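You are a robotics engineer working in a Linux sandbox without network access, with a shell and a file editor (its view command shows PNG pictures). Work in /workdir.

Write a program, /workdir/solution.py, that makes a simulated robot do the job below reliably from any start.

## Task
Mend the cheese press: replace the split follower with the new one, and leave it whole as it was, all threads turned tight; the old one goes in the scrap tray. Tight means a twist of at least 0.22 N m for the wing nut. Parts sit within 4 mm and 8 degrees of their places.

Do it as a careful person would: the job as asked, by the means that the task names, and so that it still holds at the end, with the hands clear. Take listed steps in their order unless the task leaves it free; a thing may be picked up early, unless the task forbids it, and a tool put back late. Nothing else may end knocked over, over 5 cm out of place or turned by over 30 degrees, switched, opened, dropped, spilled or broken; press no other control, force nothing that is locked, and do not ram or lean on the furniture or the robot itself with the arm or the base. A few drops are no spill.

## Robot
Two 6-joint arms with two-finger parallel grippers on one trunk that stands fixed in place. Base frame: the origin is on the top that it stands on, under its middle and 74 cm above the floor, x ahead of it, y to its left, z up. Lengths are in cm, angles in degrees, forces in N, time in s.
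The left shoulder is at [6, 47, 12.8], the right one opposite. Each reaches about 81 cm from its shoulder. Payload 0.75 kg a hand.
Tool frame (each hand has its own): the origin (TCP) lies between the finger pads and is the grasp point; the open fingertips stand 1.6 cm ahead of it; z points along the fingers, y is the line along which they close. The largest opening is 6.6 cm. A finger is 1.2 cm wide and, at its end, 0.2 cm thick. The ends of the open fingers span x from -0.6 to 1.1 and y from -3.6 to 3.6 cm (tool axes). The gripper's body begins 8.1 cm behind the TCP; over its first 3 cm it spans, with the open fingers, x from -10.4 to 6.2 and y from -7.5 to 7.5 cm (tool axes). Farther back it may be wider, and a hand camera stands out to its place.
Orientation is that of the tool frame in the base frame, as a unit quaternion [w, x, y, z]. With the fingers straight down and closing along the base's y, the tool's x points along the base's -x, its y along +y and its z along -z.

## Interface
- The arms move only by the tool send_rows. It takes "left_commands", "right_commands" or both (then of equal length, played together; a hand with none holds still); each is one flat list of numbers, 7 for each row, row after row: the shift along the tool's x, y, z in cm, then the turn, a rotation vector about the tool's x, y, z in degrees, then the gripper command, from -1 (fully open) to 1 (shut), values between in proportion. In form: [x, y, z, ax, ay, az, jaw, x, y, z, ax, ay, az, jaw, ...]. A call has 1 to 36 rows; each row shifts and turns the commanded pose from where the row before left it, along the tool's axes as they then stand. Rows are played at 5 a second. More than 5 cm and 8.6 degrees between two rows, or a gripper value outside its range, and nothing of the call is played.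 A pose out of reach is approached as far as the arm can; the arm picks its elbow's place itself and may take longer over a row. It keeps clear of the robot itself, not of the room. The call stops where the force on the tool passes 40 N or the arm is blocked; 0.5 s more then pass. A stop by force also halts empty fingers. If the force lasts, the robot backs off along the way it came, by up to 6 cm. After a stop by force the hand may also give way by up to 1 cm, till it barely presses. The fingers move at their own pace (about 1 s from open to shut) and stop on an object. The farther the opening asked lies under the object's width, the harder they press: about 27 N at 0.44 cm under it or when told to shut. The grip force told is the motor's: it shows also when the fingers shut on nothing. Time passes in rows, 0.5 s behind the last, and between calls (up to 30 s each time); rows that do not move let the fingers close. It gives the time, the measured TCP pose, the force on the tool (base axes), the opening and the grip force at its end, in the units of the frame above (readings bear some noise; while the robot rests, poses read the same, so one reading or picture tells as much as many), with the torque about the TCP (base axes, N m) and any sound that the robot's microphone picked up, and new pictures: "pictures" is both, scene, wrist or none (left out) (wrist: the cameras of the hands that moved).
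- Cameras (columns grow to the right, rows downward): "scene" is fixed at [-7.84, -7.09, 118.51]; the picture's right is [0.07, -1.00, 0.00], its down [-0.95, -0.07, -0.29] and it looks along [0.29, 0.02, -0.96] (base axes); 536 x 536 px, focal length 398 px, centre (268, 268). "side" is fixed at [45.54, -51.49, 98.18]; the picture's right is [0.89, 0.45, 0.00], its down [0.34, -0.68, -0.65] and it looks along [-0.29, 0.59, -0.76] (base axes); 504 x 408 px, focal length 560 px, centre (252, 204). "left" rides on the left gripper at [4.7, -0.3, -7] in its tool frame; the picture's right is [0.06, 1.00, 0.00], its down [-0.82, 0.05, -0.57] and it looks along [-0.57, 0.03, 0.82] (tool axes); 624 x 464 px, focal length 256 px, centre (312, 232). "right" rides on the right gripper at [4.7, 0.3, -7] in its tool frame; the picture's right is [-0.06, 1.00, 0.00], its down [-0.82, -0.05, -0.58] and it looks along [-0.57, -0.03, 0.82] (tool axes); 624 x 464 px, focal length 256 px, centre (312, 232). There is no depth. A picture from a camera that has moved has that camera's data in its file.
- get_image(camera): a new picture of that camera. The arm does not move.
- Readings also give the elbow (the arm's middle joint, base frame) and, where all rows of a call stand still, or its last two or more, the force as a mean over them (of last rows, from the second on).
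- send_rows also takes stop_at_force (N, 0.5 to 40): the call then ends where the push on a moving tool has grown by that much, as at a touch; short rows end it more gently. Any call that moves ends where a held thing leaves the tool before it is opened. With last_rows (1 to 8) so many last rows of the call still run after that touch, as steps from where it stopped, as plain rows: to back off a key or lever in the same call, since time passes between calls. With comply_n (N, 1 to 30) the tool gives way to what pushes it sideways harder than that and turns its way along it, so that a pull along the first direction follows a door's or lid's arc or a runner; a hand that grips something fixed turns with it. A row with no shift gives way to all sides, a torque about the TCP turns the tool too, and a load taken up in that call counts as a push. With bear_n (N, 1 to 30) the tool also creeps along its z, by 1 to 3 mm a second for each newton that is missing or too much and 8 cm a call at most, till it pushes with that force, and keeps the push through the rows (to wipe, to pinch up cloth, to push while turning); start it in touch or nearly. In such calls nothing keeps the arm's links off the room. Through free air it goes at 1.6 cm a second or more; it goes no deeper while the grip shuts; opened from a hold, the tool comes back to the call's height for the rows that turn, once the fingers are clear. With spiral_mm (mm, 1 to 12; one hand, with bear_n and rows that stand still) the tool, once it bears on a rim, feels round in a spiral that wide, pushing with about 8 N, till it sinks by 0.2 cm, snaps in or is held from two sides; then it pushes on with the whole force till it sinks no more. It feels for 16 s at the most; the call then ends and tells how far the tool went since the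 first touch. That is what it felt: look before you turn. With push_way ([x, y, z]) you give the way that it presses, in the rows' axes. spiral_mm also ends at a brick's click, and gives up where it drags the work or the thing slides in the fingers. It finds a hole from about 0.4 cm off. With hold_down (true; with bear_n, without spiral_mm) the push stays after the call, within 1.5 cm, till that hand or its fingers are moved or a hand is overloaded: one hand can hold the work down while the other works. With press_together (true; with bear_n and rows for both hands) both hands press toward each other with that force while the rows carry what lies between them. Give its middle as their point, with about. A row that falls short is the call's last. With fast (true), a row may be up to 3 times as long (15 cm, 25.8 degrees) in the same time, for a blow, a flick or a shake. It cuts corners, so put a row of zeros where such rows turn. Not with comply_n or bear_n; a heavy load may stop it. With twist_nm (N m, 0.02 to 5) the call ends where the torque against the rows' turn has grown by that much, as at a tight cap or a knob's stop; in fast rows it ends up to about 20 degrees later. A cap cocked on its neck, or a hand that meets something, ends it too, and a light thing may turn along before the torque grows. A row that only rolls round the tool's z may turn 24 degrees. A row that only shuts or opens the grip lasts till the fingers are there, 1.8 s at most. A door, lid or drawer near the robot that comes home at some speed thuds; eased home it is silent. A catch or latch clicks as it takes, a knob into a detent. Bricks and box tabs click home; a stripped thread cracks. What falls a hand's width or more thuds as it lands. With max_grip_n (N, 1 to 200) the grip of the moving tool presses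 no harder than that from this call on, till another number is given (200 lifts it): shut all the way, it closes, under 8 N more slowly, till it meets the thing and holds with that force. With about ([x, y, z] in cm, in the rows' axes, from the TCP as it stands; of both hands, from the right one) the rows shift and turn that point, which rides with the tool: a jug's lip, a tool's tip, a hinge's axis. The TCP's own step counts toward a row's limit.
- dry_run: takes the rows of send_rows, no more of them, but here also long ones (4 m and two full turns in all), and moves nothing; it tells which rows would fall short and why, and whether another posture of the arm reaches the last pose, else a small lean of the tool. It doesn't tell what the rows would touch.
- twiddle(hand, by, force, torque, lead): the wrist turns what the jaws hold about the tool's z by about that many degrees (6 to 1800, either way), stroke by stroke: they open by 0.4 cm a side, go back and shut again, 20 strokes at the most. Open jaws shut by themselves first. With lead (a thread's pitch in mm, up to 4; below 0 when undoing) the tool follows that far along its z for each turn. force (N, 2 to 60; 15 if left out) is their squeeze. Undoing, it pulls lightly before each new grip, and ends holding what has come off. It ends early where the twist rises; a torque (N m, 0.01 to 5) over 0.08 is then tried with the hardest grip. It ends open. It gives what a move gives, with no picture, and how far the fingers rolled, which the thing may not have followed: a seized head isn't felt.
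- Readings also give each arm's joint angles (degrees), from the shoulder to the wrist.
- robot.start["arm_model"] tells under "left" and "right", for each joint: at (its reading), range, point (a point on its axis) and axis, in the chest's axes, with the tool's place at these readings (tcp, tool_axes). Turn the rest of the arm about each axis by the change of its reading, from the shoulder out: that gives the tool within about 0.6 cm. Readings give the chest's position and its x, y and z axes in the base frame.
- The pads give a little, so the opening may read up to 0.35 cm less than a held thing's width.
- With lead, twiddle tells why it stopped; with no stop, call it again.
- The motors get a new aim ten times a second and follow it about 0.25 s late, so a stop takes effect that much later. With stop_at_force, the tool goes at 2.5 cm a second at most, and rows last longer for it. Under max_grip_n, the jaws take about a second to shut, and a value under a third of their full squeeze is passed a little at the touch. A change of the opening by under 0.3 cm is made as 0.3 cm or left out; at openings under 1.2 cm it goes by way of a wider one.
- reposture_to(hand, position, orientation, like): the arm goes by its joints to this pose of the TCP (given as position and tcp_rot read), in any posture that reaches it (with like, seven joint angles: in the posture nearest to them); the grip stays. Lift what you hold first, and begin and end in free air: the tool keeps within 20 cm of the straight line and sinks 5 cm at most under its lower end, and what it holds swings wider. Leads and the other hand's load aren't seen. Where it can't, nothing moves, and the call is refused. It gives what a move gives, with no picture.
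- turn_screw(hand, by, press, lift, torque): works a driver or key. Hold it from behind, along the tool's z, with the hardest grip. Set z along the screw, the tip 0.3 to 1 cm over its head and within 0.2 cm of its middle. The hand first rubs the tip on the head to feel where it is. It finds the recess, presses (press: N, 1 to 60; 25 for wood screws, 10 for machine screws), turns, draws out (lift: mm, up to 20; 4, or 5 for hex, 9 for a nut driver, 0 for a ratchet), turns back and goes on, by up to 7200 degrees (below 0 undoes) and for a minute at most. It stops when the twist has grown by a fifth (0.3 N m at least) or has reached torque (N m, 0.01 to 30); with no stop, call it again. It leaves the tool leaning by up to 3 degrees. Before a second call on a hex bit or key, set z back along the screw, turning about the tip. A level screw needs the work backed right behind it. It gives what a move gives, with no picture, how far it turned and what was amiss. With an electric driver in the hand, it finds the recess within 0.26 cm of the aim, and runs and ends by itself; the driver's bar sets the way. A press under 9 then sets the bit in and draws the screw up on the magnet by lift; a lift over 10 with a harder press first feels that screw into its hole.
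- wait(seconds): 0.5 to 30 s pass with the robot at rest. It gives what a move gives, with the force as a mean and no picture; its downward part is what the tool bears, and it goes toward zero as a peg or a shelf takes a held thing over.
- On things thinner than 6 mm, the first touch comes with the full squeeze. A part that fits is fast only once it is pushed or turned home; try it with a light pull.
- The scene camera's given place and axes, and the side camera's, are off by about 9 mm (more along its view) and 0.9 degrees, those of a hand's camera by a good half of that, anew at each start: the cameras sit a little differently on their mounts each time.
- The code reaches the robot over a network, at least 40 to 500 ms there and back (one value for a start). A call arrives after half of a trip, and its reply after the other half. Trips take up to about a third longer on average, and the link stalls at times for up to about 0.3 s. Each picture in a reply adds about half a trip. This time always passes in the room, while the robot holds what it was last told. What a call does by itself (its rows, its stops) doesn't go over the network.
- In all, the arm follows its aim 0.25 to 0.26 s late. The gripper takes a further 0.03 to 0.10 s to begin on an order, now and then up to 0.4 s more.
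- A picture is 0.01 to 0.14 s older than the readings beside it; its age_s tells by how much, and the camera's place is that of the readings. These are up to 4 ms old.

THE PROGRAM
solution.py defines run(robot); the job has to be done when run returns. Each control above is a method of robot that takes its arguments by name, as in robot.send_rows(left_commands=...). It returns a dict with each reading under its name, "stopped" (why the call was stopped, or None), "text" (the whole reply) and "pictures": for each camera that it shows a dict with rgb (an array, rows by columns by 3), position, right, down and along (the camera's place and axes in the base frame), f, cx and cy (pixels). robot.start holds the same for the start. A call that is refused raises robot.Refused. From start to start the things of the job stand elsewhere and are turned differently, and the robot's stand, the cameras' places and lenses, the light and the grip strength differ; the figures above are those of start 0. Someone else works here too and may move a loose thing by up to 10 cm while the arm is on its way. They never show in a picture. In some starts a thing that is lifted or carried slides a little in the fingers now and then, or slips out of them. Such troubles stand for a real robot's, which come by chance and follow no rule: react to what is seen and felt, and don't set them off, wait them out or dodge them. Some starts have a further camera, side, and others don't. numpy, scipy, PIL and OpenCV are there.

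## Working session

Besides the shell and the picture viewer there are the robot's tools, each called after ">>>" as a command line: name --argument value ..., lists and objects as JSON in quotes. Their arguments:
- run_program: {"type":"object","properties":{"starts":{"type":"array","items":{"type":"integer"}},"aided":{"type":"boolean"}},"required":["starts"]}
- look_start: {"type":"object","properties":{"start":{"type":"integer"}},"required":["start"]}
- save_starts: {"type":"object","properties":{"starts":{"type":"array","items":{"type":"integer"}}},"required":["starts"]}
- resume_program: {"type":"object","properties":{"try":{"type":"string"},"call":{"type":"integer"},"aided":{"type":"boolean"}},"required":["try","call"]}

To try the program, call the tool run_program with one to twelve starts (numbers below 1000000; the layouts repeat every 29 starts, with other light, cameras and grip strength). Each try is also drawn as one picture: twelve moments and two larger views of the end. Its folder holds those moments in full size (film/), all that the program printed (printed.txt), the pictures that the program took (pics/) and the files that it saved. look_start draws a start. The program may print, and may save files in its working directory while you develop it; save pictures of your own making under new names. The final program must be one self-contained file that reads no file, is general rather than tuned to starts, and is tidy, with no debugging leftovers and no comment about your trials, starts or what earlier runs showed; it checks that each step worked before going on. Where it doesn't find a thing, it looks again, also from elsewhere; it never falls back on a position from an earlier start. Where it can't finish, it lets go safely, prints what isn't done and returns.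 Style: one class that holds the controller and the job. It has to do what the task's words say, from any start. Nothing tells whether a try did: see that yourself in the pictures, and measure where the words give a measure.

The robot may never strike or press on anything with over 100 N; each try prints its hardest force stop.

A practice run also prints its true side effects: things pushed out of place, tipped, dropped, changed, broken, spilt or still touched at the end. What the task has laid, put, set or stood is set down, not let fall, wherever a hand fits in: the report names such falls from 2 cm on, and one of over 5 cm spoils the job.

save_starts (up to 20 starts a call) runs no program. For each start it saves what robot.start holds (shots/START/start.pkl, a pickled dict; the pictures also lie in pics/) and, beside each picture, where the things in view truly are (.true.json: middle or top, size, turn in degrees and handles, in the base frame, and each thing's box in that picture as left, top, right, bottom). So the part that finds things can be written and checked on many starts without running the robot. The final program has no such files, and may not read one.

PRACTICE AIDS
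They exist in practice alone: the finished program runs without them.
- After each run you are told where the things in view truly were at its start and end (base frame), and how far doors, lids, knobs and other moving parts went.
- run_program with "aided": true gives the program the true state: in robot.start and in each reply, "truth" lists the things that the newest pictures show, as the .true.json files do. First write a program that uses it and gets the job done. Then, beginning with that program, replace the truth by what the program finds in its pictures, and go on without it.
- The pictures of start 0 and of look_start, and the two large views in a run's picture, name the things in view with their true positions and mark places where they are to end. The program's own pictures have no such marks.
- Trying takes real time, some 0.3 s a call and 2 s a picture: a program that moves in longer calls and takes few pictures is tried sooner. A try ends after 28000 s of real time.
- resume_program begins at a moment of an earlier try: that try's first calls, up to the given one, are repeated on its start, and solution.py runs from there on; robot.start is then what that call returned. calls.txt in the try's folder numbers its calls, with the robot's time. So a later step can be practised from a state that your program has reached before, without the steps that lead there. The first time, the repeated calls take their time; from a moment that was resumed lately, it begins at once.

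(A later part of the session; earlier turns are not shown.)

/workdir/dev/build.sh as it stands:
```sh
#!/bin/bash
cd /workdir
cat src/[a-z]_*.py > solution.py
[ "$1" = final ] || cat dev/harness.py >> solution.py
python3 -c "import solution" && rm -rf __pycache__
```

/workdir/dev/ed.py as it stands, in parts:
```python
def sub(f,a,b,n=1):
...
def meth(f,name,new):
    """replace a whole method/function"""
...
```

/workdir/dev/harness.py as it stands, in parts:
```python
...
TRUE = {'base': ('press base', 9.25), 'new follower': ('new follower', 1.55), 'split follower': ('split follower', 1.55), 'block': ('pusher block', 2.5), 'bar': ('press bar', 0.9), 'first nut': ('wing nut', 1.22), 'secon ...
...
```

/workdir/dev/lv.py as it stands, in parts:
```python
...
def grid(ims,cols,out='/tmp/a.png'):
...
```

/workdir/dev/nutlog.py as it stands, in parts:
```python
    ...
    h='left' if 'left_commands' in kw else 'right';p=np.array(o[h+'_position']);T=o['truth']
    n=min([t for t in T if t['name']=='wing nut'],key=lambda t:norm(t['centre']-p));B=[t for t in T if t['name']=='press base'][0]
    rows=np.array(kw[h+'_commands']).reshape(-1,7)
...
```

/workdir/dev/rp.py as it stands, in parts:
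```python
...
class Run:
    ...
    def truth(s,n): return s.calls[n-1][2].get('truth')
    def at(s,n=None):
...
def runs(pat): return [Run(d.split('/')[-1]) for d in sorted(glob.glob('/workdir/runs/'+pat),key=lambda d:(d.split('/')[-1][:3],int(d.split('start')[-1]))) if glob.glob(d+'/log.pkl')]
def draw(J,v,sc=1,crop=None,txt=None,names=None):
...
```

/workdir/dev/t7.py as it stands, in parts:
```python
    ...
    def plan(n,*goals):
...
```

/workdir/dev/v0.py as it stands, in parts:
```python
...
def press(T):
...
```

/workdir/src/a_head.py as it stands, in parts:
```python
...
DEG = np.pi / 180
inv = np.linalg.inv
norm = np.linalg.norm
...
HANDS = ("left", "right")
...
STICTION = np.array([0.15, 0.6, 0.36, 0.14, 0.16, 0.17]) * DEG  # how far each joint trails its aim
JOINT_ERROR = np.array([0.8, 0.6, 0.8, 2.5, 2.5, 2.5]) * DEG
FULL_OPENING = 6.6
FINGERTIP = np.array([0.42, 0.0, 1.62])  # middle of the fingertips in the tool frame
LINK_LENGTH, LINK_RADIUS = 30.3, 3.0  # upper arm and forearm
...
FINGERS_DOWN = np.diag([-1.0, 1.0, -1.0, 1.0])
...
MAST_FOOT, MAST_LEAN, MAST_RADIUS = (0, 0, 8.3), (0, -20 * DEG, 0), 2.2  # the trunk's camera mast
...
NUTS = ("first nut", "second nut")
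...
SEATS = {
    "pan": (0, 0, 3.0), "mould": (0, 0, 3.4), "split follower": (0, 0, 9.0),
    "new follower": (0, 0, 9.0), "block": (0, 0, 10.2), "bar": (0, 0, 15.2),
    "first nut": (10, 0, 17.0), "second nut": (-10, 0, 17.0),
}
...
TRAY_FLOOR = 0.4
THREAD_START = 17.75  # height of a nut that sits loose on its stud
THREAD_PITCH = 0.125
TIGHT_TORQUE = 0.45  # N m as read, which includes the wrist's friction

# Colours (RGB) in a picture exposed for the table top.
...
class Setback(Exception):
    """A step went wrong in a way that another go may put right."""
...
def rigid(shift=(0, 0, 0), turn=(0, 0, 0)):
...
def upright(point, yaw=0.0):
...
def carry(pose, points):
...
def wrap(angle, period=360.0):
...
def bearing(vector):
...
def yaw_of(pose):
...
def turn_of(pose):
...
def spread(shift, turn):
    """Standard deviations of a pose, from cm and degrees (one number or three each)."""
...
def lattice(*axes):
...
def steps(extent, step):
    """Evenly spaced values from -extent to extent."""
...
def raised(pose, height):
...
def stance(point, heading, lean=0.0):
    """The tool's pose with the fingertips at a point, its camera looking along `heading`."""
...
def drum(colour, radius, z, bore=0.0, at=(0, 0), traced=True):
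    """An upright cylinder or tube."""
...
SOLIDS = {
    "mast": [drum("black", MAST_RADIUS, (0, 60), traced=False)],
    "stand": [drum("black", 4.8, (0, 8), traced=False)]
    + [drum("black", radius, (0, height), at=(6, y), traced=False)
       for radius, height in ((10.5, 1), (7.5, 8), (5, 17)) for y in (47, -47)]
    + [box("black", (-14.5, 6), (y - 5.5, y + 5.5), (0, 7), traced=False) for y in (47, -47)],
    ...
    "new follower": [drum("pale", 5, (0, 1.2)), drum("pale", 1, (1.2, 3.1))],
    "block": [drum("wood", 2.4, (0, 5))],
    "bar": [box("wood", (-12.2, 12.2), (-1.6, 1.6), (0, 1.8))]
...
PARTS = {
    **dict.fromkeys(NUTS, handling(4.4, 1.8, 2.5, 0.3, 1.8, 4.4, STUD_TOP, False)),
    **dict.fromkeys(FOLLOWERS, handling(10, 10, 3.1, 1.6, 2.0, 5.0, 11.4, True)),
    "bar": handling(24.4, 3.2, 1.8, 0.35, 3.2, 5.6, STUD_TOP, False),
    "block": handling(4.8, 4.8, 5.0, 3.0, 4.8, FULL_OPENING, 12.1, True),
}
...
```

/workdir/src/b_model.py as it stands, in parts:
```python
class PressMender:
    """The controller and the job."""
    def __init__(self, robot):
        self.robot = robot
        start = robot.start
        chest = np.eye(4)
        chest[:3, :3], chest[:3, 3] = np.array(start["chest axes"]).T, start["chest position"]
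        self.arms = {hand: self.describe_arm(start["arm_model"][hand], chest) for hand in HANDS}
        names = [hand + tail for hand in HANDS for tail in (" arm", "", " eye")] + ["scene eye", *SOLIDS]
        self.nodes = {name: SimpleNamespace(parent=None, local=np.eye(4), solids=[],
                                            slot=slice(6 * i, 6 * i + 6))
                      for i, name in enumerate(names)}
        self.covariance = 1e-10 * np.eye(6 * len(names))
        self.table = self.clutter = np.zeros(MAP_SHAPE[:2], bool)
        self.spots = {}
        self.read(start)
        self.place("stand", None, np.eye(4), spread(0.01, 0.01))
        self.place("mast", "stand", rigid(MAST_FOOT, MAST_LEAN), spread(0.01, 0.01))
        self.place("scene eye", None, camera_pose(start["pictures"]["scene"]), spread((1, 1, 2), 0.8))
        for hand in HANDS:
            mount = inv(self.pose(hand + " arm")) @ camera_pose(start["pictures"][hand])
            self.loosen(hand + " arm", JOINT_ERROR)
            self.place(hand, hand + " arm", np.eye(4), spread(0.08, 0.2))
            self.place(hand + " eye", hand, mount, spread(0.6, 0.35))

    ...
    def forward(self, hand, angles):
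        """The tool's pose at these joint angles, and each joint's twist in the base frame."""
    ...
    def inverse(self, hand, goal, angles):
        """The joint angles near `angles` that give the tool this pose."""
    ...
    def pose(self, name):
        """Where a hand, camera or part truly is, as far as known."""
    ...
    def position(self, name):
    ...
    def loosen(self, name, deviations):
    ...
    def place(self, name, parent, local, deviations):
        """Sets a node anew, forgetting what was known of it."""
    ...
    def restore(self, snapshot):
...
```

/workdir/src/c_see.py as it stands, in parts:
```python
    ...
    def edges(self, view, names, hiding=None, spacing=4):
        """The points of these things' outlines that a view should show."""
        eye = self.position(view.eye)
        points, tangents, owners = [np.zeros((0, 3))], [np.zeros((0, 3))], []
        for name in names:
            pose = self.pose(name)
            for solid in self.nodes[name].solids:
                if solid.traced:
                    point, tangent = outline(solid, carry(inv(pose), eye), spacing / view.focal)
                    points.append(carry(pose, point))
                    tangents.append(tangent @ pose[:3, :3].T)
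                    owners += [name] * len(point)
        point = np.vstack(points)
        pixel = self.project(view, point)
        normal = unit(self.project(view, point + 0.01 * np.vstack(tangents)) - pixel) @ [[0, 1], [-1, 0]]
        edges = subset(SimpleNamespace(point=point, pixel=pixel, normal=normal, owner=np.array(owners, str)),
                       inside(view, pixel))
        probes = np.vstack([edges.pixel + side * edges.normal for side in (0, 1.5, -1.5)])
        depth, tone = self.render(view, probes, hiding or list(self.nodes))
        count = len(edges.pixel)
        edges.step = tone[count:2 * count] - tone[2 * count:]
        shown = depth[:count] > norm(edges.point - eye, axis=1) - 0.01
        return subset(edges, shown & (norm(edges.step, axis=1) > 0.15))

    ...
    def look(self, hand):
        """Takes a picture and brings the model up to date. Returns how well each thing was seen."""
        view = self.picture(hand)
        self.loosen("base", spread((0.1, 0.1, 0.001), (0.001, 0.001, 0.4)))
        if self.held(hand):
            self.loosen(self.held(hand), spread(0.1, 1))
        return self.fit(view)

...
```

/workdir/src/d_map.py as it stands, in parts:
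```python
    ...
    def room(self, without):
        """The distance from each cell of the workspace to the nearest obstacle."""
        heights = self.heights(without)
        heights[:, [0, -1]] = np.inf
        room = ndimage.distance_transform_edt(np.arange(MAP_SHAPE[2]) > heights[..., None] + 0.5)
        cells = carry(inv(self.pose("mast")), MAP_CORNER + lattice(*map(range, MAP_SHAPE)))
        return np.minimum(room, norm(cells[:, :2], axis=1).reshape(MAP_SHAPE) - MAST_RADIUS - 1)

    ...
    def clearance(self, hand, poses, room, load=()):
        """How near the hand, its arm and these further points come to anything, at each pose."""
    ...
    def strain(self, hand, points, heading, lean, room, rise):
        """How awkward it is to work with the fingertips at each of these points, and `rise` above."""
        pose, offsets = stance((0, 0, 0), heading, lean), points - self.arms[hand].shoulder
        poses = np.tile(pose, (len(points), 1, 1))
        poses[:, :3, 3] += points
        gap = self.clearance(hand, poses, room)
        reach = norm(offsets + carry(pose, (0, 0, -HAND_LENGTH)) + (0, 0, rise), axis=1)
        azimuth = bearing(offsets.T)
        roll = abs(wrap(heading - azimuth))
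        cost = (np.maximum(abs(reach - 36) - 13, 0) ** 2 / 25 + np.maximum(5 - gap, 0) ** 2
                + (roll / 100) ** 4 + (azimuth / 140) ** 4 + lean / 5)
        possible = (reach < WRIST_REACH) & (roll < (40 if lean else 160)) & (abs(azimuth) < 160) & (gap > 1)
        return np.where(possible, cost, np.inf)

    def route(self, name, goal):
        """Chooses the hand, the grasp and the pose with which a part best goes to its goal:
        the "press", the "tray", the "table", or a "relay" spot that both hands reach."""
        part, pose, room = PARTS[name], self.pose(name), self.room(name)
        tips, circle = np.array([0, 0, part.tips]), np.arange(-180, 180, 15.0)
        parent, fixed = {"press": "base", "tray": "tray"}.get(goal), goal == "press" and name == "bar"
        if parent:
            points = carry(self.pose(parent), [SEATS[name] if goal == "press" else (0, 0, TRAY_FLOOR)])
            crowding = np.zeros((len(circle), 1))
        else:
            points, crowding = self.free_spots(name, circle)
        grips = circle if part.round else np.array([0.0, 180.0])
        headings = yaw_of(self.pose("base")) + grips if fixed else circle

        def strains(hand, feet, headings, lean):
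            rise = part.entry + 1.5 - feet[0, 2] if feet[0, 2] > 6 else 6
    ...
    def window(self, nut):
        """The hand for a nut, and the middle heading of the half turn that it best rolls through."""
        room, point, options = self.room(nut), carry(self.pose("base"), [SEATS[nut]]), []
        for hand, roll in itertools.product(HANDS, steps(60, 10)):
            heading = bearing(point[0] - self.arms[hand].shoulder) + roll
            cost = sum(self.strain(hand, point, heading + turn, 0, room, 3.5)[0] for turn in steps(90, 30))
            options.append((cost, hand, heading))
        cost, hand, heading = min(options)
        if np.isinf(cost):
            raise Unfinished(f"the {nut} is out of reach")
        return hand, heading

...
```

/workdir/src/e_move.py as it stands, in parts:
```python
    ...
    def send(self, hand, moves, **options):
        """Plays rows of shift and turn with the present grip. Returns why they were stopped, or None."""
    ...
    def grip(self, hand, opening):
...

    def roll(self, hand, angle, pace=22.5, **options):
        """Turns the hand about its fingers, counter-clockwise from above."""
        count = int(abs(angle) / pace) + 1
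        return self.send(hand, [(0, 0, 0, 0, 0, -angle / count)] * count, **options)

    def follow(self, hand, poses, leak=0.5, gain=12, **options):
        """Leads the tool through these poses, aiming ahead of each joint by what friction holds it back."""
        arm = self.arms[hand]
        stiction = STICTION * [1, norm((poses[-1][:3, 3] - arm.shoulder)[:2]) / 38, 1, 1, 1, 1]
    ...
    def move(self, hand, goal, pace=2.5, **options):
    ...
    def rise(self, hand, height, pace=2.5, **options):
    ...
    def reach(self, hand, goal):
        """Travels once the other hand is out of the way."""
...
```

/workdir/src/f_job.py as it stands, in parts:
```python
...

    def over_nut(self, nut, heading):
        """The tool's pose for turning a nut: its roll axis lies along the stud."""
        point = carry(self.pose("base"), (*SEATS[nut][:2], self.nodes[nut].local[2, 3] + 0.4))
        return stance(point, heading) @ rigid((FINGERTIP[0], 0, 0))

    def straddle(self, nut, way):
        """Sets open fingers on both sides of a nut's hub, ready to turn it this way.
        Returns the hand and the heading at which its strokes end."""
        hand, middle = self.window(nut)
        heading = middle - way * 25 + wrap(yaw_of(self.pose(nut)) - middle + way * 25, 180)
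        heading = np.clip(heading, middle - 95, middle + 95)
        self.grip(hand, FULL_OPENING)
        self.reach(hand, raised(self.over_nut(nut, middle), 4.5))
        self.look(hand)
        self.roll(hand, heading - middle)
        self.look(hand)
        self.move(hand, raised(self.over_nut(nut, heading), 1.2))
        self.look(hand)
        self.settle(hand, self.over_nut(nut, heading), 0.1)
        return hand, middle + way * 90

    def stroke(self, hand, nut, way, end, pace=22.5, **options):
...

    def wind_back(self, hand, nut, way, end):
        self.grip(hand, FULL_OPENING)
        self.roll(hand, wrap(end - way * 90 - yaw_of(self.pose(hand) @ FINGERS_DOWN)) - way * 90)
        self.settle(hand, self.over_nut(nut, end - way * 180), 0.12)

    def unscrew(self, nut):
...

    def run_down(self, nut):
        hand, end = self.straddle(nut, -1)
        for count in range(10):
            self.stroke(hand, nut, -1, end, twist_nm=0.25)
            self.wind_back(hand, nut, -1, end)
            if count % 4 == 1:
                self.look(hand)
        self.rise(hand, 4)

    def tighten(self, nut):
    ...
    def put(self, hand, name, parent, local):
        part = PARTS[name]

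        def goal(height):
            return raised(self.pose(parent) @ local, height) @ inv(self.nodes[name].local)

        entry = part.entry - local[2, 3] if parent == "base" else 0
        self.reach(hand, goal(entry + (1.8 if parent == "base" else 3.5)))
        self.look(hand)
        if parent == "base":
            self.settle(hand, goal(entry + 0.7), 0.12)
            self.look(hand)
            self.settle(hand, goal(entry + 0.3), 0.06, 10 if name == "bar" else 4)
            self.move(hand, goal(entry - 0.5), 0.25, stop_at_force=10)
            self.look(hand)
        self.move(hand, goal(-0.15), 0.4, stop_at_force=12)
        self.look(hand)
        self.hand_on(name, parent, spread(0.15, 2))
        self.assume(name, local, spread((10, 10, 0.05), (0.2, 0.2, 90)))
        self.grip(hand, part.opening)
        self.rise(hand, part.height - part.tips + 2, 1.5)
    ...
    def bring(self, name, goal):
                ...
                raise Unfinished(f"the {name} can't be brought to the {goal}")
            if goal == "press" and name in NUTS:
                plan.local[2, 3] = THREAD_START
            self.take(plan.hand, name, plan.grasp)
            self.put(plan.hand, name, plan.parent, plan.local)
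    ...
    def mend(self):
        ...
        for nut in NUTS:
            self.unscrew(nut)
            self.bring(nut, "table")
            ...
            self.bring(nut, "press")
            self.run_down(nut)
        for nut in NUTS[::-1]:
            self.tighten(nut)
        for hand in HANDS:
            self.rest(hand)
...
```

```bash
cd /workdir/dev; (python3 nutlog.py 008_start0 145 162; python3 nutlog.py 008_start2 172 190;python3 nutlog.py 008_start5 270 284) | grep -v settl | cut -c1-170 | sed 's/ \+/ /g'
```

```text
145 strok/roll -185 [ 2.16 16.81 18.63] j141 F [-2 2 6] T -0.08 w 1.6 | nut-p [ 0.2 -0.1 -0.3] -165 base [11.0, 21.7] 30.0 
146 wind_/grip 0 [ 2.31 16.78 18.46] j142 F [0 1 2] T -0.05 w 6.59 | nut-p [ 0.1 -0.1 -0.2] -165 base [11.0, 21.7] 30.0 
147 wind_/roll 180 [ 3.42 17.18 18.89] j-35 F [ 4 9 18] T 0.48 w 6.51 | nut-p [ 1.5 -6. 0.6] -162 base [12.1, 18.7] 32.0 16 
153 get_image look
154 strok/grip 0 [ 3.34 16.54 18.62] j-38 F [ 0 6 -1] T 0.0 w 0.0 | nut-p [-0.8 -2.2 -0.3] -159 base [10.5, 20.2] 36.0 
155 strok/roll -181 [ 3.41 16.53 18.59] j142 F [-1 -5 3] T 0.04 w 0.0 | nut-p [-0.9 -2.2 -0.3] -162 base [10.5, 20.2] 36.0 
156 wind_/grip 0 [ 3.33 16.68 18.7 ] j142 F [0 4 1] T 0.02 w 6.59 | nut-p [-0.8 -2.4 -0.5] 145 base [10.5, 20.2] 36.0 
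157 wind_/roll 182 [ 3.55 16.56 18.64] j-39 F [1 1 1] T 0.02 w 6.59 | nut-p [-1.3 -2.1 -0.4] 139 base [10.4, 20.3] 35.0 
162 strok/grip 0 [ 2.24 17.08 18.9 ] j-38 F [0 0 2] T 0.0 w 0.0 | nut-p [-0. -2.6 -0.7] 139 base [10.4, 20.3] 35.0 
172 strok/roll -180 [21.39 -4.27 18.59] j-90 F [2 2 6] T -0.02 w 1.59 | nut-p [-0.2 0.1 -0.2] -45 base [19.0, 5.5] 103.0 
173 wind_/grip 0 [21.45 -4.35 18.58] j-90 F [-1 -6 -1] T 0.02 w 6.59 | nut-p [-0.2 0.1 -0.2] -45 base [19.0, 5.5] 103.0 
174 wind_/roll 180 [18.14 -3.44 18.38] j86 F [-6 10 10] T 0.44 w 6.47 | nut-p [ 3.4 -0.8 0.1] -45 base [19.1, 5.5] 103.0 1 
180 strok/grip 0 [21.04 -4.04 18.62] j93 F [-14 7 15] T 0.06 w 0.0 | nut-p [ 3.3 -1.3 0.5] -25 base [18.0, 2.5] 123.0 7 
181 strok/roll -180 [23.06 -5.11 18.55] j-86 F [-10 4 19] T -0.14 w 0.0 | nut-p [2.6 0.7 0.8] -54 base [18.7, 3.0] 123.0 12 
182 wind_/grip 0 [25.86 -6.4 17.61] j-87 F [-1 -3 5] T -0.06 w 6.47 | nut-p [3.9 3.5 0.8] -44 base [21.7, 3.0] 144.0 
183 wind_/roll 171 [24.95 -5.94 17.43] j83 F [-5 -5 2] T 0.18 w 6.47 | nut-p [4.9 3. 1. ] -44 base [21.7, 3.0] 144.0 
189 get_image look
190 strok/grip 0 [21.67 -4.28 18.81] j90 F [0 5 4] T -0.03 w 0.0 | nut-p [ 8.1 1.4 -0.4] -44 base [21.7, 3.0] 144.0 
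270 strok/roll -180 [ 15. -22.11 18.73] j-86 F [-1 3 7] T -0.06 w 1.61 | nut-p [ 0.1 -0.2 -0. ] 176 base [18.2, -12.8] -108.0 
271 wind_/grip 0 [ 15.27 -22.32 18.61] j-86 F [0 1 4] T -0.02 w 6.57 | nut-p [-0.2 0. 0.1] 176 base [18.2, -12.8] -108.0 
272 wind_/roll 180 [ 13.84 -21.91 18.47] j90 F [-8 3 4] T 0.44 w 6.57 | nut-p [ 1.6 -0.5 0.3] 176 base [18.3, -12.8] -108.0 1 
276 strok/grip 0 [ 14.99 -22.16 18.66] j96 F [-7 7 6] T -0.04 w 0.03 | nut-p [ 1.8 -1. 0.6] 152 base [18.5, -13.3] -105.0 6 
277 strok/roll -180 [ 16.21 -23.1 18.35] j-49 F [ 0 0 -1] T -0.01 w 0.0 | nut-p [3.5 0.6 0.3] 159 base [20.0, -12.5] -91.0 ght hand): the held thing left the tool; th
278 wind_/grip 0 [ 15.45 -22.97 18.37] j-49 F [-6 -2 5] T -0.08 w 6.48 | nut-p [4.9 0.3 0.2] 97 base [20.3, -12.7] -90.0 
279 wind_/roll 142 [ 16.14 -22.94 18.45] j93 F [1 3 4] T -0.04 w 6.58 | nut-p [4.2 0. 0.2] 121 base [20.1, -12.9] -88.0 
283 get_image look
284 strok/grip 0 [ 15.25 -22.31 18.91] j93 F [2 4 0] T 0.02 w 0.0 | nut-p [ 5.1 -0.6 -0.2] 121 base [20.1, -12.9] -88.0 
```

```bash
cd /workdir/dev; cat > crops.py <<'E'
from rp import *
# crops.py runs name where-substring max [size]
name,wh,mx=sys.argv[2],sys.argv[3],int(sys.argv[4]);ims=[]
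S=[(R,sn) for R in runs(sys.argv[1]) for sn in R.snaps if sn[1] in HANDS and wh in sn[2]]
C=[]
for R,sn in S:
    J=PressMender(SimpleNamespace(start=R.start));J.restore(sn[3])
    for n in SOLIDS:
        if name in n and J.nodes[n].solids and norm((J.position(n)-J.position(sn[1]))[:2])<(3 if n in PARTS else 9): C.append((R,sn,n))
for k in np.unique(np.linspace(0,len(C)-1,mx).astype(int)):
    R,sn,n=C[k];J,v=R.at(sn[0]);J.picture=lambda h:v;sh=J.look(sn[1])
    e=J.edges(v,[n])
    if not len(e.pixel): continue
    c=(e.pixel.min(0)+e.pixel.max(0))/2;r=int(min(max(np.ptp(e.pixel,axis=0))*.65,231));c=np.clip(c,r,v.size-r-1).astype(int)
    ims.append(cv2.resize(draw(J,v,150/r,(c[0]-r,c[1]-r,c[0]+r,c[1]+r),f'{R.name[9:]}/{sn[0]} {sh.get(n,0):.2f}',[n]),(300,300)))
grid(ims,4)
E
cat lv.py | tail -14; python3 crops.py '008*' nut '' 16
```

```text
    if crop: im=im[crop[1]:crop[3],crop[0]:crop[2]]
    im=cv2.resize(np.ascontiguousarray(im),None,fx=sc,fy=sc,interpolation=cv2.INTER_CUBIC if sc>=1 else cv2.INTER_AREA)
    if txt: cv2.putText(im,txt,(3,12),0,0.45,(0,255,0),1)
    return im
def proj(p,X):
    R=np.array([p['right'],p['down'],p['along']]);c=(np.asarray(X,float)-p['position'])@R.T
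    return c[...,:2]/c[...,2:]*p['f']+[p['cx'],p['cy']]
if __name__=='__main__':
    L=load(sys.argv[1]);cols=int(sys.argv[2]); sc=float(sys.argv[3]); crop=eval(sys.argv[4]);ims=[]
    for a in sys.argv[5:]:
        i,*c=a.split(':');P=L[int(i)][1]['pictures']
        c=c[0] if c else [k for k in P if k in('left','right')][0]
        ims.append(zoom(P[c]['rgb'],sc,crop,a+' '+L[int(i)][0]))
    grid(ims,cols)
```

View /tmp/a.png

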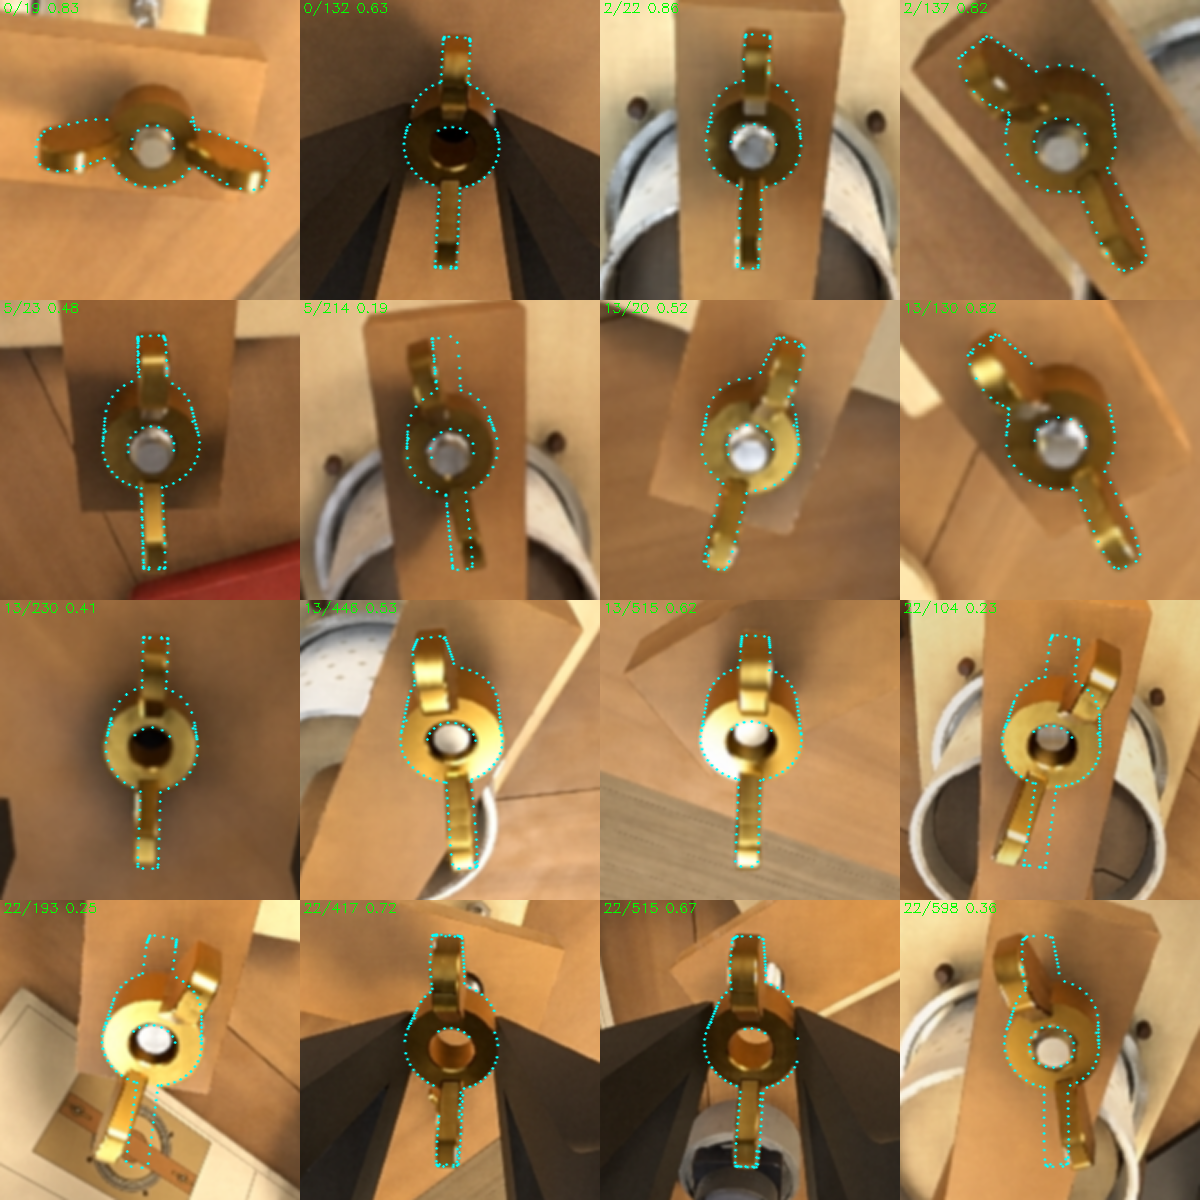

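```bash
cd /workdir/dev; python3 crops.py '008*' tray '' 4; cp /tmp/a.png /tmp/1.png; python3 crops.py '008*[12][23]' block 'take' 4; cp /tmp/a.png /tmp/2.png;  python3 crops.py '008*[12][23]' 'new foll' 'bring' 24; python3 - <<'E'
import cv2,numpy as np
a=cv2.imread('/tmp/a.png');cv2.imwrite('/tmp/a.png',np.vstack([cv2.imread('/tmp/1.png'),cv2.imread('/tmp/2.png'),a[:300],a[900:1200]]))
E
```

```text
Traceback (most recent call last):
  File "<stdin>", line 2, in <module>
ValueError: all the input array dimensions except for the concatenation axis must match exactly, but along dimension 1, the array at index 0 has size 1200 and the array at index 1 has size 900
```

View /tmp/a.png

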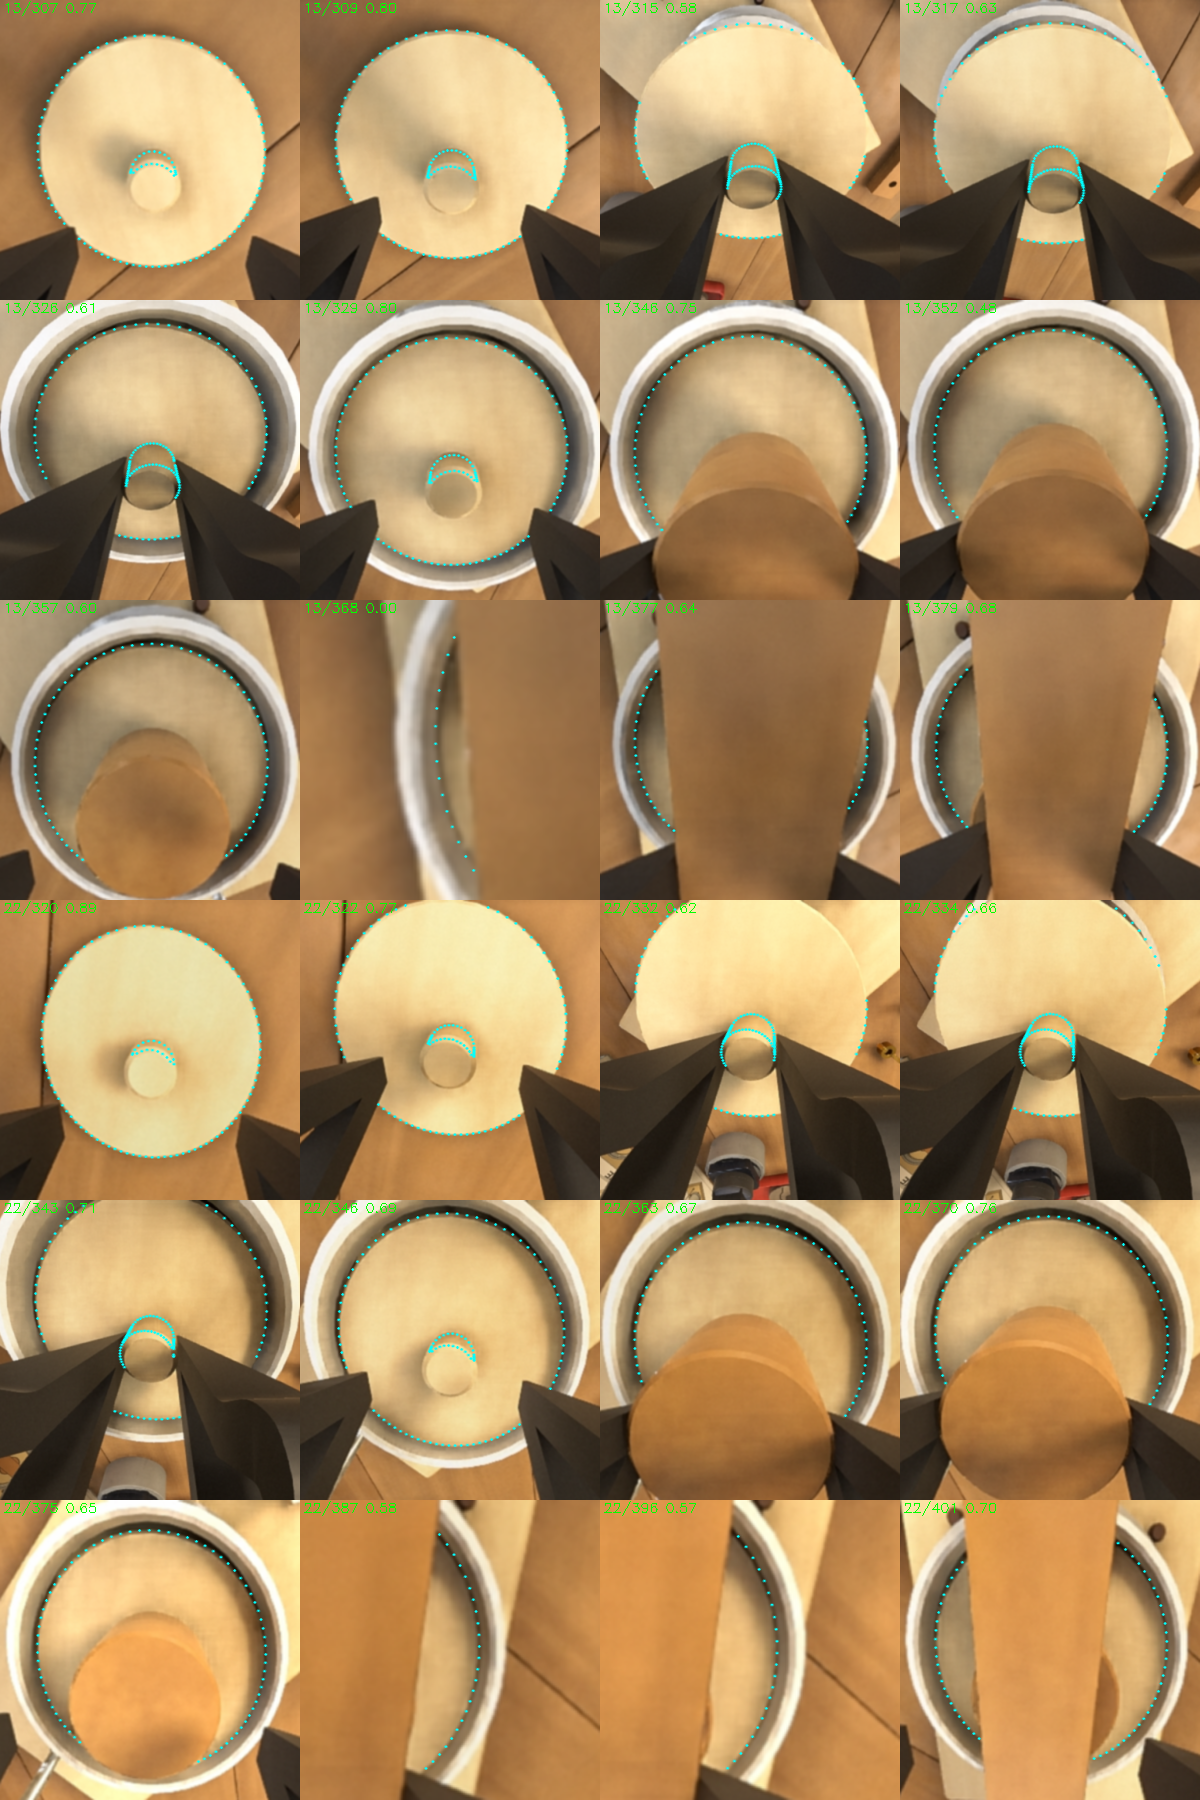

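```bash
cd /workdir/dev; python3 - <<'E'
import cv2,numpy as np
b=cv2.imread('/tmp/2.png');cv2.imwrite('/tmp/a.png',np.vstack([cv2.imread('/tmp/1.png'),np.pad(b,((0,0),(0,300),(0,0)))]))
E
python3 - <<'E'
from rp import *
R=Run('008_start2');print([t for t in R.truth(1) if 'scrap' in t['name']])
E
```

```text
[{'name': 'scrap', 'top': [9.0, -23.0, 0.4], 'size': [15.4, 15.4], 'yaw': 90.0}, {'name': 'scrap tray', 'centre': [9.0, -23.0, 1.3], 'size': [16.0, 16.0, 2.5], 'yaw': 90.0, 'tilt': 0, 'foot_top_z': [0.0, 2.5]}]
```

View /tmp/a.png

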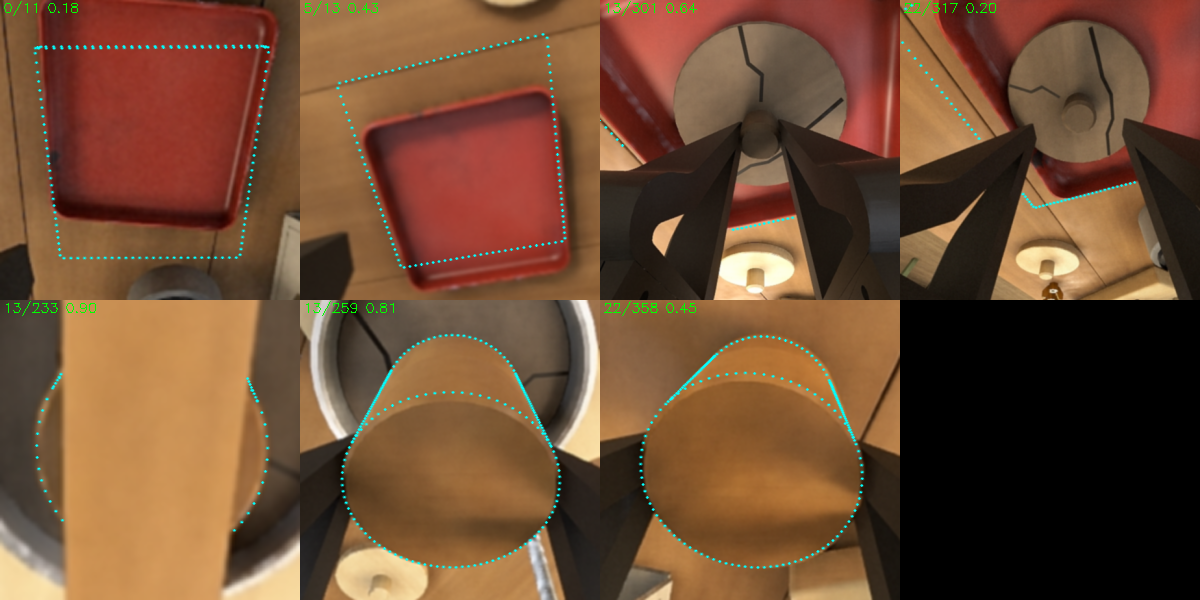

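```bash
cd /workdir; ls shots | tr '\n' ' '; cat dev/t7.py; cd dev; python3 - <<'E'
from rp import *
R=Run('008_start10');print(R.start['arm_model']['left']['range'])
J,_=R.at()
for nut in NUTS:
  room, point = J.room(nut), carry(J.pose("base"), [SEATS[nut]]);print(point)
  for hand in HANDS:
    b=bearing(point[0]-J.arms[hand].shoulder)
    print(hand,norm((point[0]-J.arms[hand].shoulder)[:2]),[(r,round(float(J.clearance(hand,stance(point[0],b+r)[None],room)[0]),1)) for r in range(-180,180,15)])
E
```

```text
0 1 10 11 12 13 14 15 16 17 18 19 2 20 21 22 23 24 25 26 27 28 3 4 5 6 7 8 9 from rp import *
ims=[]
for R in runs(sys.argv[1]):
    n=[s[0] for s in R.snaps if 'chart' in s[2]][-1]
    J,_=R.at(n);t=time.time()
    vs=[s[0] for s in R.snaps if 'chart' in s[2]][-3:]
    def gen():
        for k in vs:
            v=R.view(k)
            for h in HANDS: J.nodes[h].solids=finger_solids(6.6) if v.eye.startswith(h) else []
            yield v
    J.chart(gen())
    line=R.name;plans=[]
    def plan(n,*goals):
        global line
        for g in goals:
            r=J.route(n,g)
            if r: break
        if not r: line+=f' | {n[:5]} NONE';return
        line+=f' | {n[:5]} {g[:3]} {r.hand[0]} {r.cost:.0f} L{180-tilt_of(r.grasp):.0f}';plans.append((n,r));return r
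    b=J.snapshot()
    for n in NUTS+('bar','block'): J.nodes[n].solids=[]
    plan('split follower','tray','relay');J.restore(b)
    for n,g in (('bar',('table',)),('block',('table',)),('first nut',('table',)),('second nut',('table',))): plan(n,*g)
    J.spots.pop('split follower',0)
    h=J.heights(None)
    for n in NUTS+('bar','block'): J.nodes[n].solids=[]
    plan('new follower','press','relay')
    im=np.dstack([J.table*120+h.clip(0,27)*5,J.table*100+h.clip(0,27)*2+(h>.3)*50,h.clip(0,27)*9]).clip(0,255).astype(np.uint8)[::-1,::-1]
    im=cv2.resize(im,None,fx=3,fy=3,interpolation=cv2.INTER_NEAREST);cv2.putText(im,R.name,(3,12),0,.45,(0,255,0))
    px=lambda P:(((MAP_CORNER+MAP_SHAPE-.5-P)[:,1::-1])*3).astype(np.int32)
    for n,r in plans:
        T=J.pose(r.parent)@r.local
        cv2.polylines(im,[cv2.convexHull(px(carry(T,J.footprint(n))))],True,(255,255,255))
        cv2.polylines(im,[cv2.convexHull(px(carry(T@r.grasp,HAND_OUTLINE)))],True,(0,200,0))
    ims.append(im);print(line,'%.1fs'%(time.time()-t))
grid(ims,4)
[[-175.0, 175.0], [-104.0, 70.0], [0.0, 0.0], [2.0, 178.0], [-175.0, 175.0], [-105.0, 126.0], [-175.0, 175.0]]
[[  2.17 -10.84  17.  ]]
left 57.96006362141189 [(-180, 3.7), (-165, 1.1), (-150, -0.5), (-135, 0.0), (-120, -0.2), (-105, 2.1), (-90, 2.6), (-75, 2.0), (-60, 2.7), (-45, 2.8), (-30, 2.3), (-15, 3.0), (0, 4.6), (15, 4.9), (30, 4.5), (45, 4.6), (60, 4.7), (75, 4.9), (90, 3.3), (105, 2.4), (120, 2.6), (135, 3.0), (150, 2.0), (165, 2.4)]
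right 36.36696861060741 [(-180, 5.1), (-165, 4.6), (-150, 4.7), (-135, 4.6), (-120, 5.1), (-105, 3.8), (-90, 2.6), (-75, 2.4), (-60, 3.3), (-45, 2.2), (-30, 2.1), (-15, 3.2), (0, 2.0), (15, -0.2), (30, 0.1), (45, -0.5), (60, 1.2), (75, 3.1), (90, 2.1), (105, 2.3), (120, 3.2), (135, 2.3), (150, 2.7), (165, 4.0)]
[[ -0.82 -30.62  17.  ]]
left 77.90734642864504 [(-180, 2.6), (-165, 2.6), (-150, 2.5), (-135, 2.5), (-120, 2.4), (-105, 2.4), (-90, 2.3), (-75, 2.3), (-60, 2.3), (-45, 2.4), (-30, 2.4), (-15, 2.5), (0, 2.5), (15, 2.6), (30, 2.6), (45, 2.7), (60, 2.7), (75, 2.8), (90, 2.8), (105, 2.8), (120, 2.8), (135, 2.8), (150, 2.7), (165, 2.7)]
right 17.749654922451914 [(-180, 2.1), (-165, 2.0), (-150, 2.0), (-135, 2.1), (-120, 2.2), (-105, 2.2), (-90, 2.3), (-75, 2.5), (-60, 2.6), (-45, 2.7), (-30, 2.7), (-15, 2.8), (0, 2.8), (15, 2.9), (30, 2.9), (45, 2.8), (60, 2.7), (75, 2.7), (90, 2.6), (105, 2.5), (120, 2.4), (135, 2.3), (150, 2.2), (165, 2.1)]
```

```bash
cd /workdir/src; PYTHONPATH=../dev python3 - <<'E'
from ed import *
sub('a_head.py','''THREAD_START = 17.75  # height of a nut that sits loose on its stud
THREAD_PITCH = 0.125
TIGHT_TORQUE = 0.45  # N m as read, which includes the wrist's friction
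''','''THREAD_PITCH, THREAD_TURNS = 0.125, 6.0
TIGHT_TORQUE, JAM_TORQUE = 0.36, 0.9  # N m
''')
sub('b_model.py','''        self.spots = {}
''','''        self.spots = {}
        self.turns = dict.fromkeys(NUTS, 0.0)  # how far each nut is backed off
''')
sub('d_map.py',' - MAST_RADIUS - 1)',' - MAST_RADIUS)')
sub('d_map.py','''(roll < (40 if lean else 160)) & (abs(azimuth) < 160) & (gap > 1)''','''(roll < (40 if lean else 167)) & (abs(azimuth) < 160) & (gap > 0.3)''')
sub('d_map.py','''+ np.maximum(5 - gap, 0) ** 2
''','''+ np.maximum(5 - gap, 0) ** 3 / 2
''')
sub('d_map.py','steps(60, 10)','steps(75, 7.5)')
sub('d_map.py','steps(90, 30)','steps(90, 15)')
meth('e_move.py','follow','''
    def follow(self, hand, poses, **options):
        """Leads the tool through these poses. Until it is there, each joint's aim runs ahead by
        what friction holds it back."""
        arm = self.arms[hand]
        stiction = STICTION * [1, norm((poses[-1][:3, 3] - arm.shoulder)[:2]) / 38, 1, 1, 1, 1]
        angles, lead = arm.angles, np.clip(arm.lag, -stiction, stiction) / 2
        aims = [angles + lead]
        for pose in poses:
            goal = self.inverse(hand, pose @ inv(self.nodes[hand].local), angles + arm.errors) - arm.errors
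            angles, lead = goal, np.clip(lead + 8 * (goal - angles), -stiction, stiction)
            aims.append(angles + lead)
        arm.lag = angles - arm.angles
        aims = [self.forward(hand, aim)[0] for aim in (*aims, aims[-1], angles)]
        moves = [inv(a) @ b for a, b in zip(aims, aims[1:])]
        return self.send(hand, [np.r_[move[:3, 3], turn_of(move) / DEG] for move in moves], **options)
''')
meth('e_move.py','roll','''
    def roll(self, hand, angle, pace=22.5, **options):
        """Turns the hand about its fingers, counter-clockwise from above."""
        joint = self.arms[hand].angles[5] / DEG
        angle = np.clip(joint + angle, -ROLL_LIMIT, ROLL_LIMIT) - joint
        count = int(abs(angle) / pace) + 1
        return self.send(hand, [(0, 0, 0, 0, 0, -angle / count)] * count, **options)
''')
sub('a_head.py','''FULL_OPENING = 6.6
''','''ROLL_LIMIT = 172.0
FULL_OPENING = 6.6
''')
meth('e_move.py','settle','''
    def settle(self, hand, goal, tolerance, lever=3.0, **options):
        """Moves in free air until the fingertips, and points `lever` to either side of them, are
        within `tolerance` of their goal (in height, within 0.15)."""
        points = FINGERTIP + lattice((-lever, lever), [0], [0])
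        for _ in range(9):
            gaps = carry(goal, points) - carry(self.pose(hand), points)
            if norm(gaps[:, :2], axis=1).max() < tolerance and abs(gaps[:, 2]).max() < 0.15:
                return
            if self.move(hand, goal, 1.5, **options):
                break
        if abs(self.position(hand) - goal[:3, 3]).max() > tolerance + 0.25:
            raise Setback(f"the {hand} hand met something")
''')
meth('f_job.py','over_nut','''
    def seat(self, name):
        """A part's place on the press."""
        return np.add(SEATS[name], (0, 0, THREAD_PITCH * np.clip(self.turns.get(name, 0), 0, THREAD_TURNS)))

    def heading(self, hand):
        return yaw_of(self.pose(hand) @ FINGERS_DOWN)

    def over_nut(self, nut, heading):
        """The tool's pose for turning a nut: its roll axis lies along the stud."""
        tips = 0.6 - 0.025 * np.clip(self.turns[nut], 0, THREAD_TURNS)
        return stance(carry(self.pose("base"), self.seat(nut) + (0, 0, tips)), heading) @ rigid((FINGERTIP[0], 0, 0))
''')
meth('f_job.py','straddle','''
    def straddle(self, nut, way):
        """Sets open fingers on both sides of a nut's hub, ready to turn it this way.
        Returns the hand and the heading at which its strokes end."""
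        hand, middle = self.window(nut)
        self.grip(hand, FULL_OPENING)
        self.reach(hand, raised(self.over_nut(nut, middle), 4.5))
        self.look(hand)
        turn = np.clip(wrap(yaw_of(self.pose(nut)) - middle + way * 20, 180) - way * 20, -90, 90)
        self.roll(hand, turn)
        self.look(hand)
        self.settle(hand, raised(self.over_nut(nut, middle + turn), 1.2), 0.3)
        self.look(hand)
        self.settle(hand, self.over_nut(nut, middle + turn), 0.08)
        return hand, middle + way * 90
''')
meth('f_job.py','stroke','''
    def stroke(self, hand, nut, way, end, angle):
        """Grips a nut and turns it by `angle`, or up to the heading `end`. Returns whether it came tight."""
        arm, hub = self.arms[hand], (0, 0, FINGERTIP[2])
        self.grip(hand, 0)
        if not 1.35 < arm.opening < 2.4:
            raise Setback(f"the fingers missed the hub of the {nut}")
        start, point = arm.angles[5] / DEG, carry(self.pose(hand), hub)
        angle = min(angle, wrap(way * (end - self.heading(hand)) - 90) + 90)
        torque, pace = (JAM_TORQUE, 22.5) if way > 0 else (TIGHT_TORQUE, 22.5 if self.turns[nut] > 0.9 else 7)
        tight = self.roll(hand, way * angle, pace, twist_nm=torque)
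        if tight:
            tight = self.roll(hand, start + way * (angle + 8) - arm.angles[5] / DEG, 3, twist_nm=torque)
        turned = arm.angles[5] / DEG - start
        self.turns[nut] += turned / 360
        if abs(turned) > 150:  # the hand has swung round the stud, which shows where that is
            shift = (point + carry(self.pose(hand), hub)) / 2 - carry(self.pose("base"), SEATS[nut])
            self.nodes["base"].local = rigid(shift * (0.6, 0.6, 0)) @ self.pose("base")
        yaw = self.heading(hand) - way * 14 - yaw_of(self.pose("base"))
        self.place(nut, "base", upright(self.seat(nut), yaw), spread((0.02, 0.02, 0.03), (0.1, 0.1, 12)))
        self.grip(hand, FULL_OPENING)
        return bool(tight)
''')
meth('f_job.py','wind_back','''
    def turn_nut(self, nut, turns):
        """Turns a nut in half-turn strokes until it is so far backed off. Returns whether it came tight first."""
        way = np.sign(turns - self.turns[nut])
        hand, end = self.straddle(nut, way)
        while True:
            tight = self.stroke(hand, nut, way, end, 360 * abs(turns - self.turns[nut]))
            if tight or way * (turns - self.turns[nut]) < 0.05:
                break
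            self.settle(hand, self.over_nut(nut, self.heading(hand)), 0.5)
            if self.roll(hand, wrap(end - way * 90 - self.heading(hand)) - way * 90, twist_nm=0.3):
                raise Setback(f"the fingers caught beside the {nut}")
            self.settle(hand, self.over_nut(nut, self.heading(hand)), 0.12)
        self.rise(hand, 4)
        self.look(hand)
        return tight
''')
for m in ('unscrew','run_down','tighten'): meth('f_job.py',m,'')
sub('f_job.py','''            if goal == "press" and name in NUTS:
                plan.local[2, 3] = THREAD_START
''','')
sub('d_map.py','[SEATS[name] if goal','[self.seat(name) if goal')
sub('f_job.py','self.unscrew(nut)','self.turn_nut(nut, THREAD_TURNS + 0.4)')
sub('f_job.py','''            self.run_down(nut)
        for nut in NUTS[::-1]:
            self.tighten(nut)
''','''            print("TIGHT", self.turn_nut(nut, 0.05 if nut == NUTS[0] else -2), self.turns)
        print("TIGHT", self.turn_nut(NUTS[0], -2), self.turns)
''')
sub('f_job.py','0.06, 10 if name == "bar" else 4)','0.06, 10 if name == "bar" else 1)')
sub('c_see.py','''        shown = depth[:count]''','''        shiny = np.isin(edges.owner, NUTS)[:, None]  # brass may look dark or bright
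        edges.step -= 0.8 * shiny * edges.step.mean(1, keepdims=True)
        shown = depth[:count]''')
E
cd ../dev; cat > t12.py <<'E'
from rp import *
# shares and errors of a part over logged pictures
name=sys.argv[2];out=[]
for R in runs(sys.argv[1]):
  for sn in R.snaps:
    if sn[1] not in HANDS or 'survey' in sn[2]: continue
    J,v=R.at(sn[0]);J.picture=lambda h:v
    ns=[n for n in SOLIDS if name in n and J.nodes[n].solids and norm((J.position(n)-J.position(sn[1]))[:2])<3]
    if not ns: continue
    n=ns[0];J.loosen(n,spread((.15,.15,.01),(0.1,0.1,8)));J.nodes[n].local=J.nodes[n].local@upright((.1,.1,0),5);sh=J.look(sn[1])
    T=R.truth(sn[0]);B=[t for t in T if t['name']=='press base'];c=carry(J.pose(n),(0,0,TRUE[n][1]));t=min([t for t in T if t['name']==TRUE[n][0]],key=lambda t:norm(t['centre']-c))
    out.append((['base',None,'left','right'].index(J.nodes[n].parent),sh.get(n,0),abs(wrap(yaw_of(J.pose(n))-t['yaw']-(wrap(yaw_of(J.pose('base'))-B[0]['yaw'],180) if B else 0),180))))
out=np.array(out)
for k in range(3):
    o=out[np.minimum(out[:,0],2)==k];print(['press','table','held'][k],len(o),'share',np.percentile(o[:,1],[0,10,50,90]),'yaw',np.percentile(o[:,2],[50,75,90,100]))
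E
python3 t12.py '008*[12][23]' nut; sed -i 's/0.8 \* shiny/0.0 * shiny/' ../src/c_see.py;  python3 t12.py '008*[12][23]' nut; sed -i 's/0.0 \* shiny/1.0 * shiny/' ../src/c_see.py;  python3 t12.py '008*[12][23]' nut
```

```text
press 74 share [0.18 0.28 0.65 0.83] yaw [ 0.59  1.43 31.41 41.9 ]
table 12 share [0.44 0.45 0.64 0.71] yaw [0.23 0.68 0.77 1.39]
held 32 share [0.53 0.71 0.81 0.88] yaw [0.5  0.84 0.94 1.25]
press 74 share [0.13 0.21 0.57 0.82] yaw [ 0.61  8.46 27.97 37.49]
table 12 share [0.34 0.39 0.57 0.64] yaw [0.67 1.22 2.01 2.08]
held 32 share [0.33 0.63 0.74 0.8 ] yaw [0.46 0.76 1.09 8.65]
press 74 share [0.17 0.33 0.72 0.86] yaw [ 0.68  1.38 28.6  44.12]
table 12 share [0.47 0.59 0.72 0.77] yaw [0.22 0.44 0.71 1.1 ]
held 32 share [0.53 0.58 0.76 0.88] yaw [0.53 0.77 1.1  1.24]
```

```bash
cd /workdir/src; sed -i 's/1.0 \* shiny/0.9 * shiny/' c_see.py; PYTHONPATH=../dev python3 - <<'E'
from ed import *
sub('a_head.py','drum("wood", 2.4, (0, 5))','drum("wood", 2.4, (0.1, 4.87))')
sub('c_see.py','''        self.loosen("base", spread((0.1, 0.1, 0.001), (0.001, 0.001, 0.4)))
''','''        for name in ("base", "tray", *PARTS):
            if self.nodes[name].parent is None:
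                self.loosen(name, spread((0.1, 0.1, 0.001), (0.001, 0.001, 0.4)))
''')
E
cd ..; dev/build.sh
```

```text
(no output)
```

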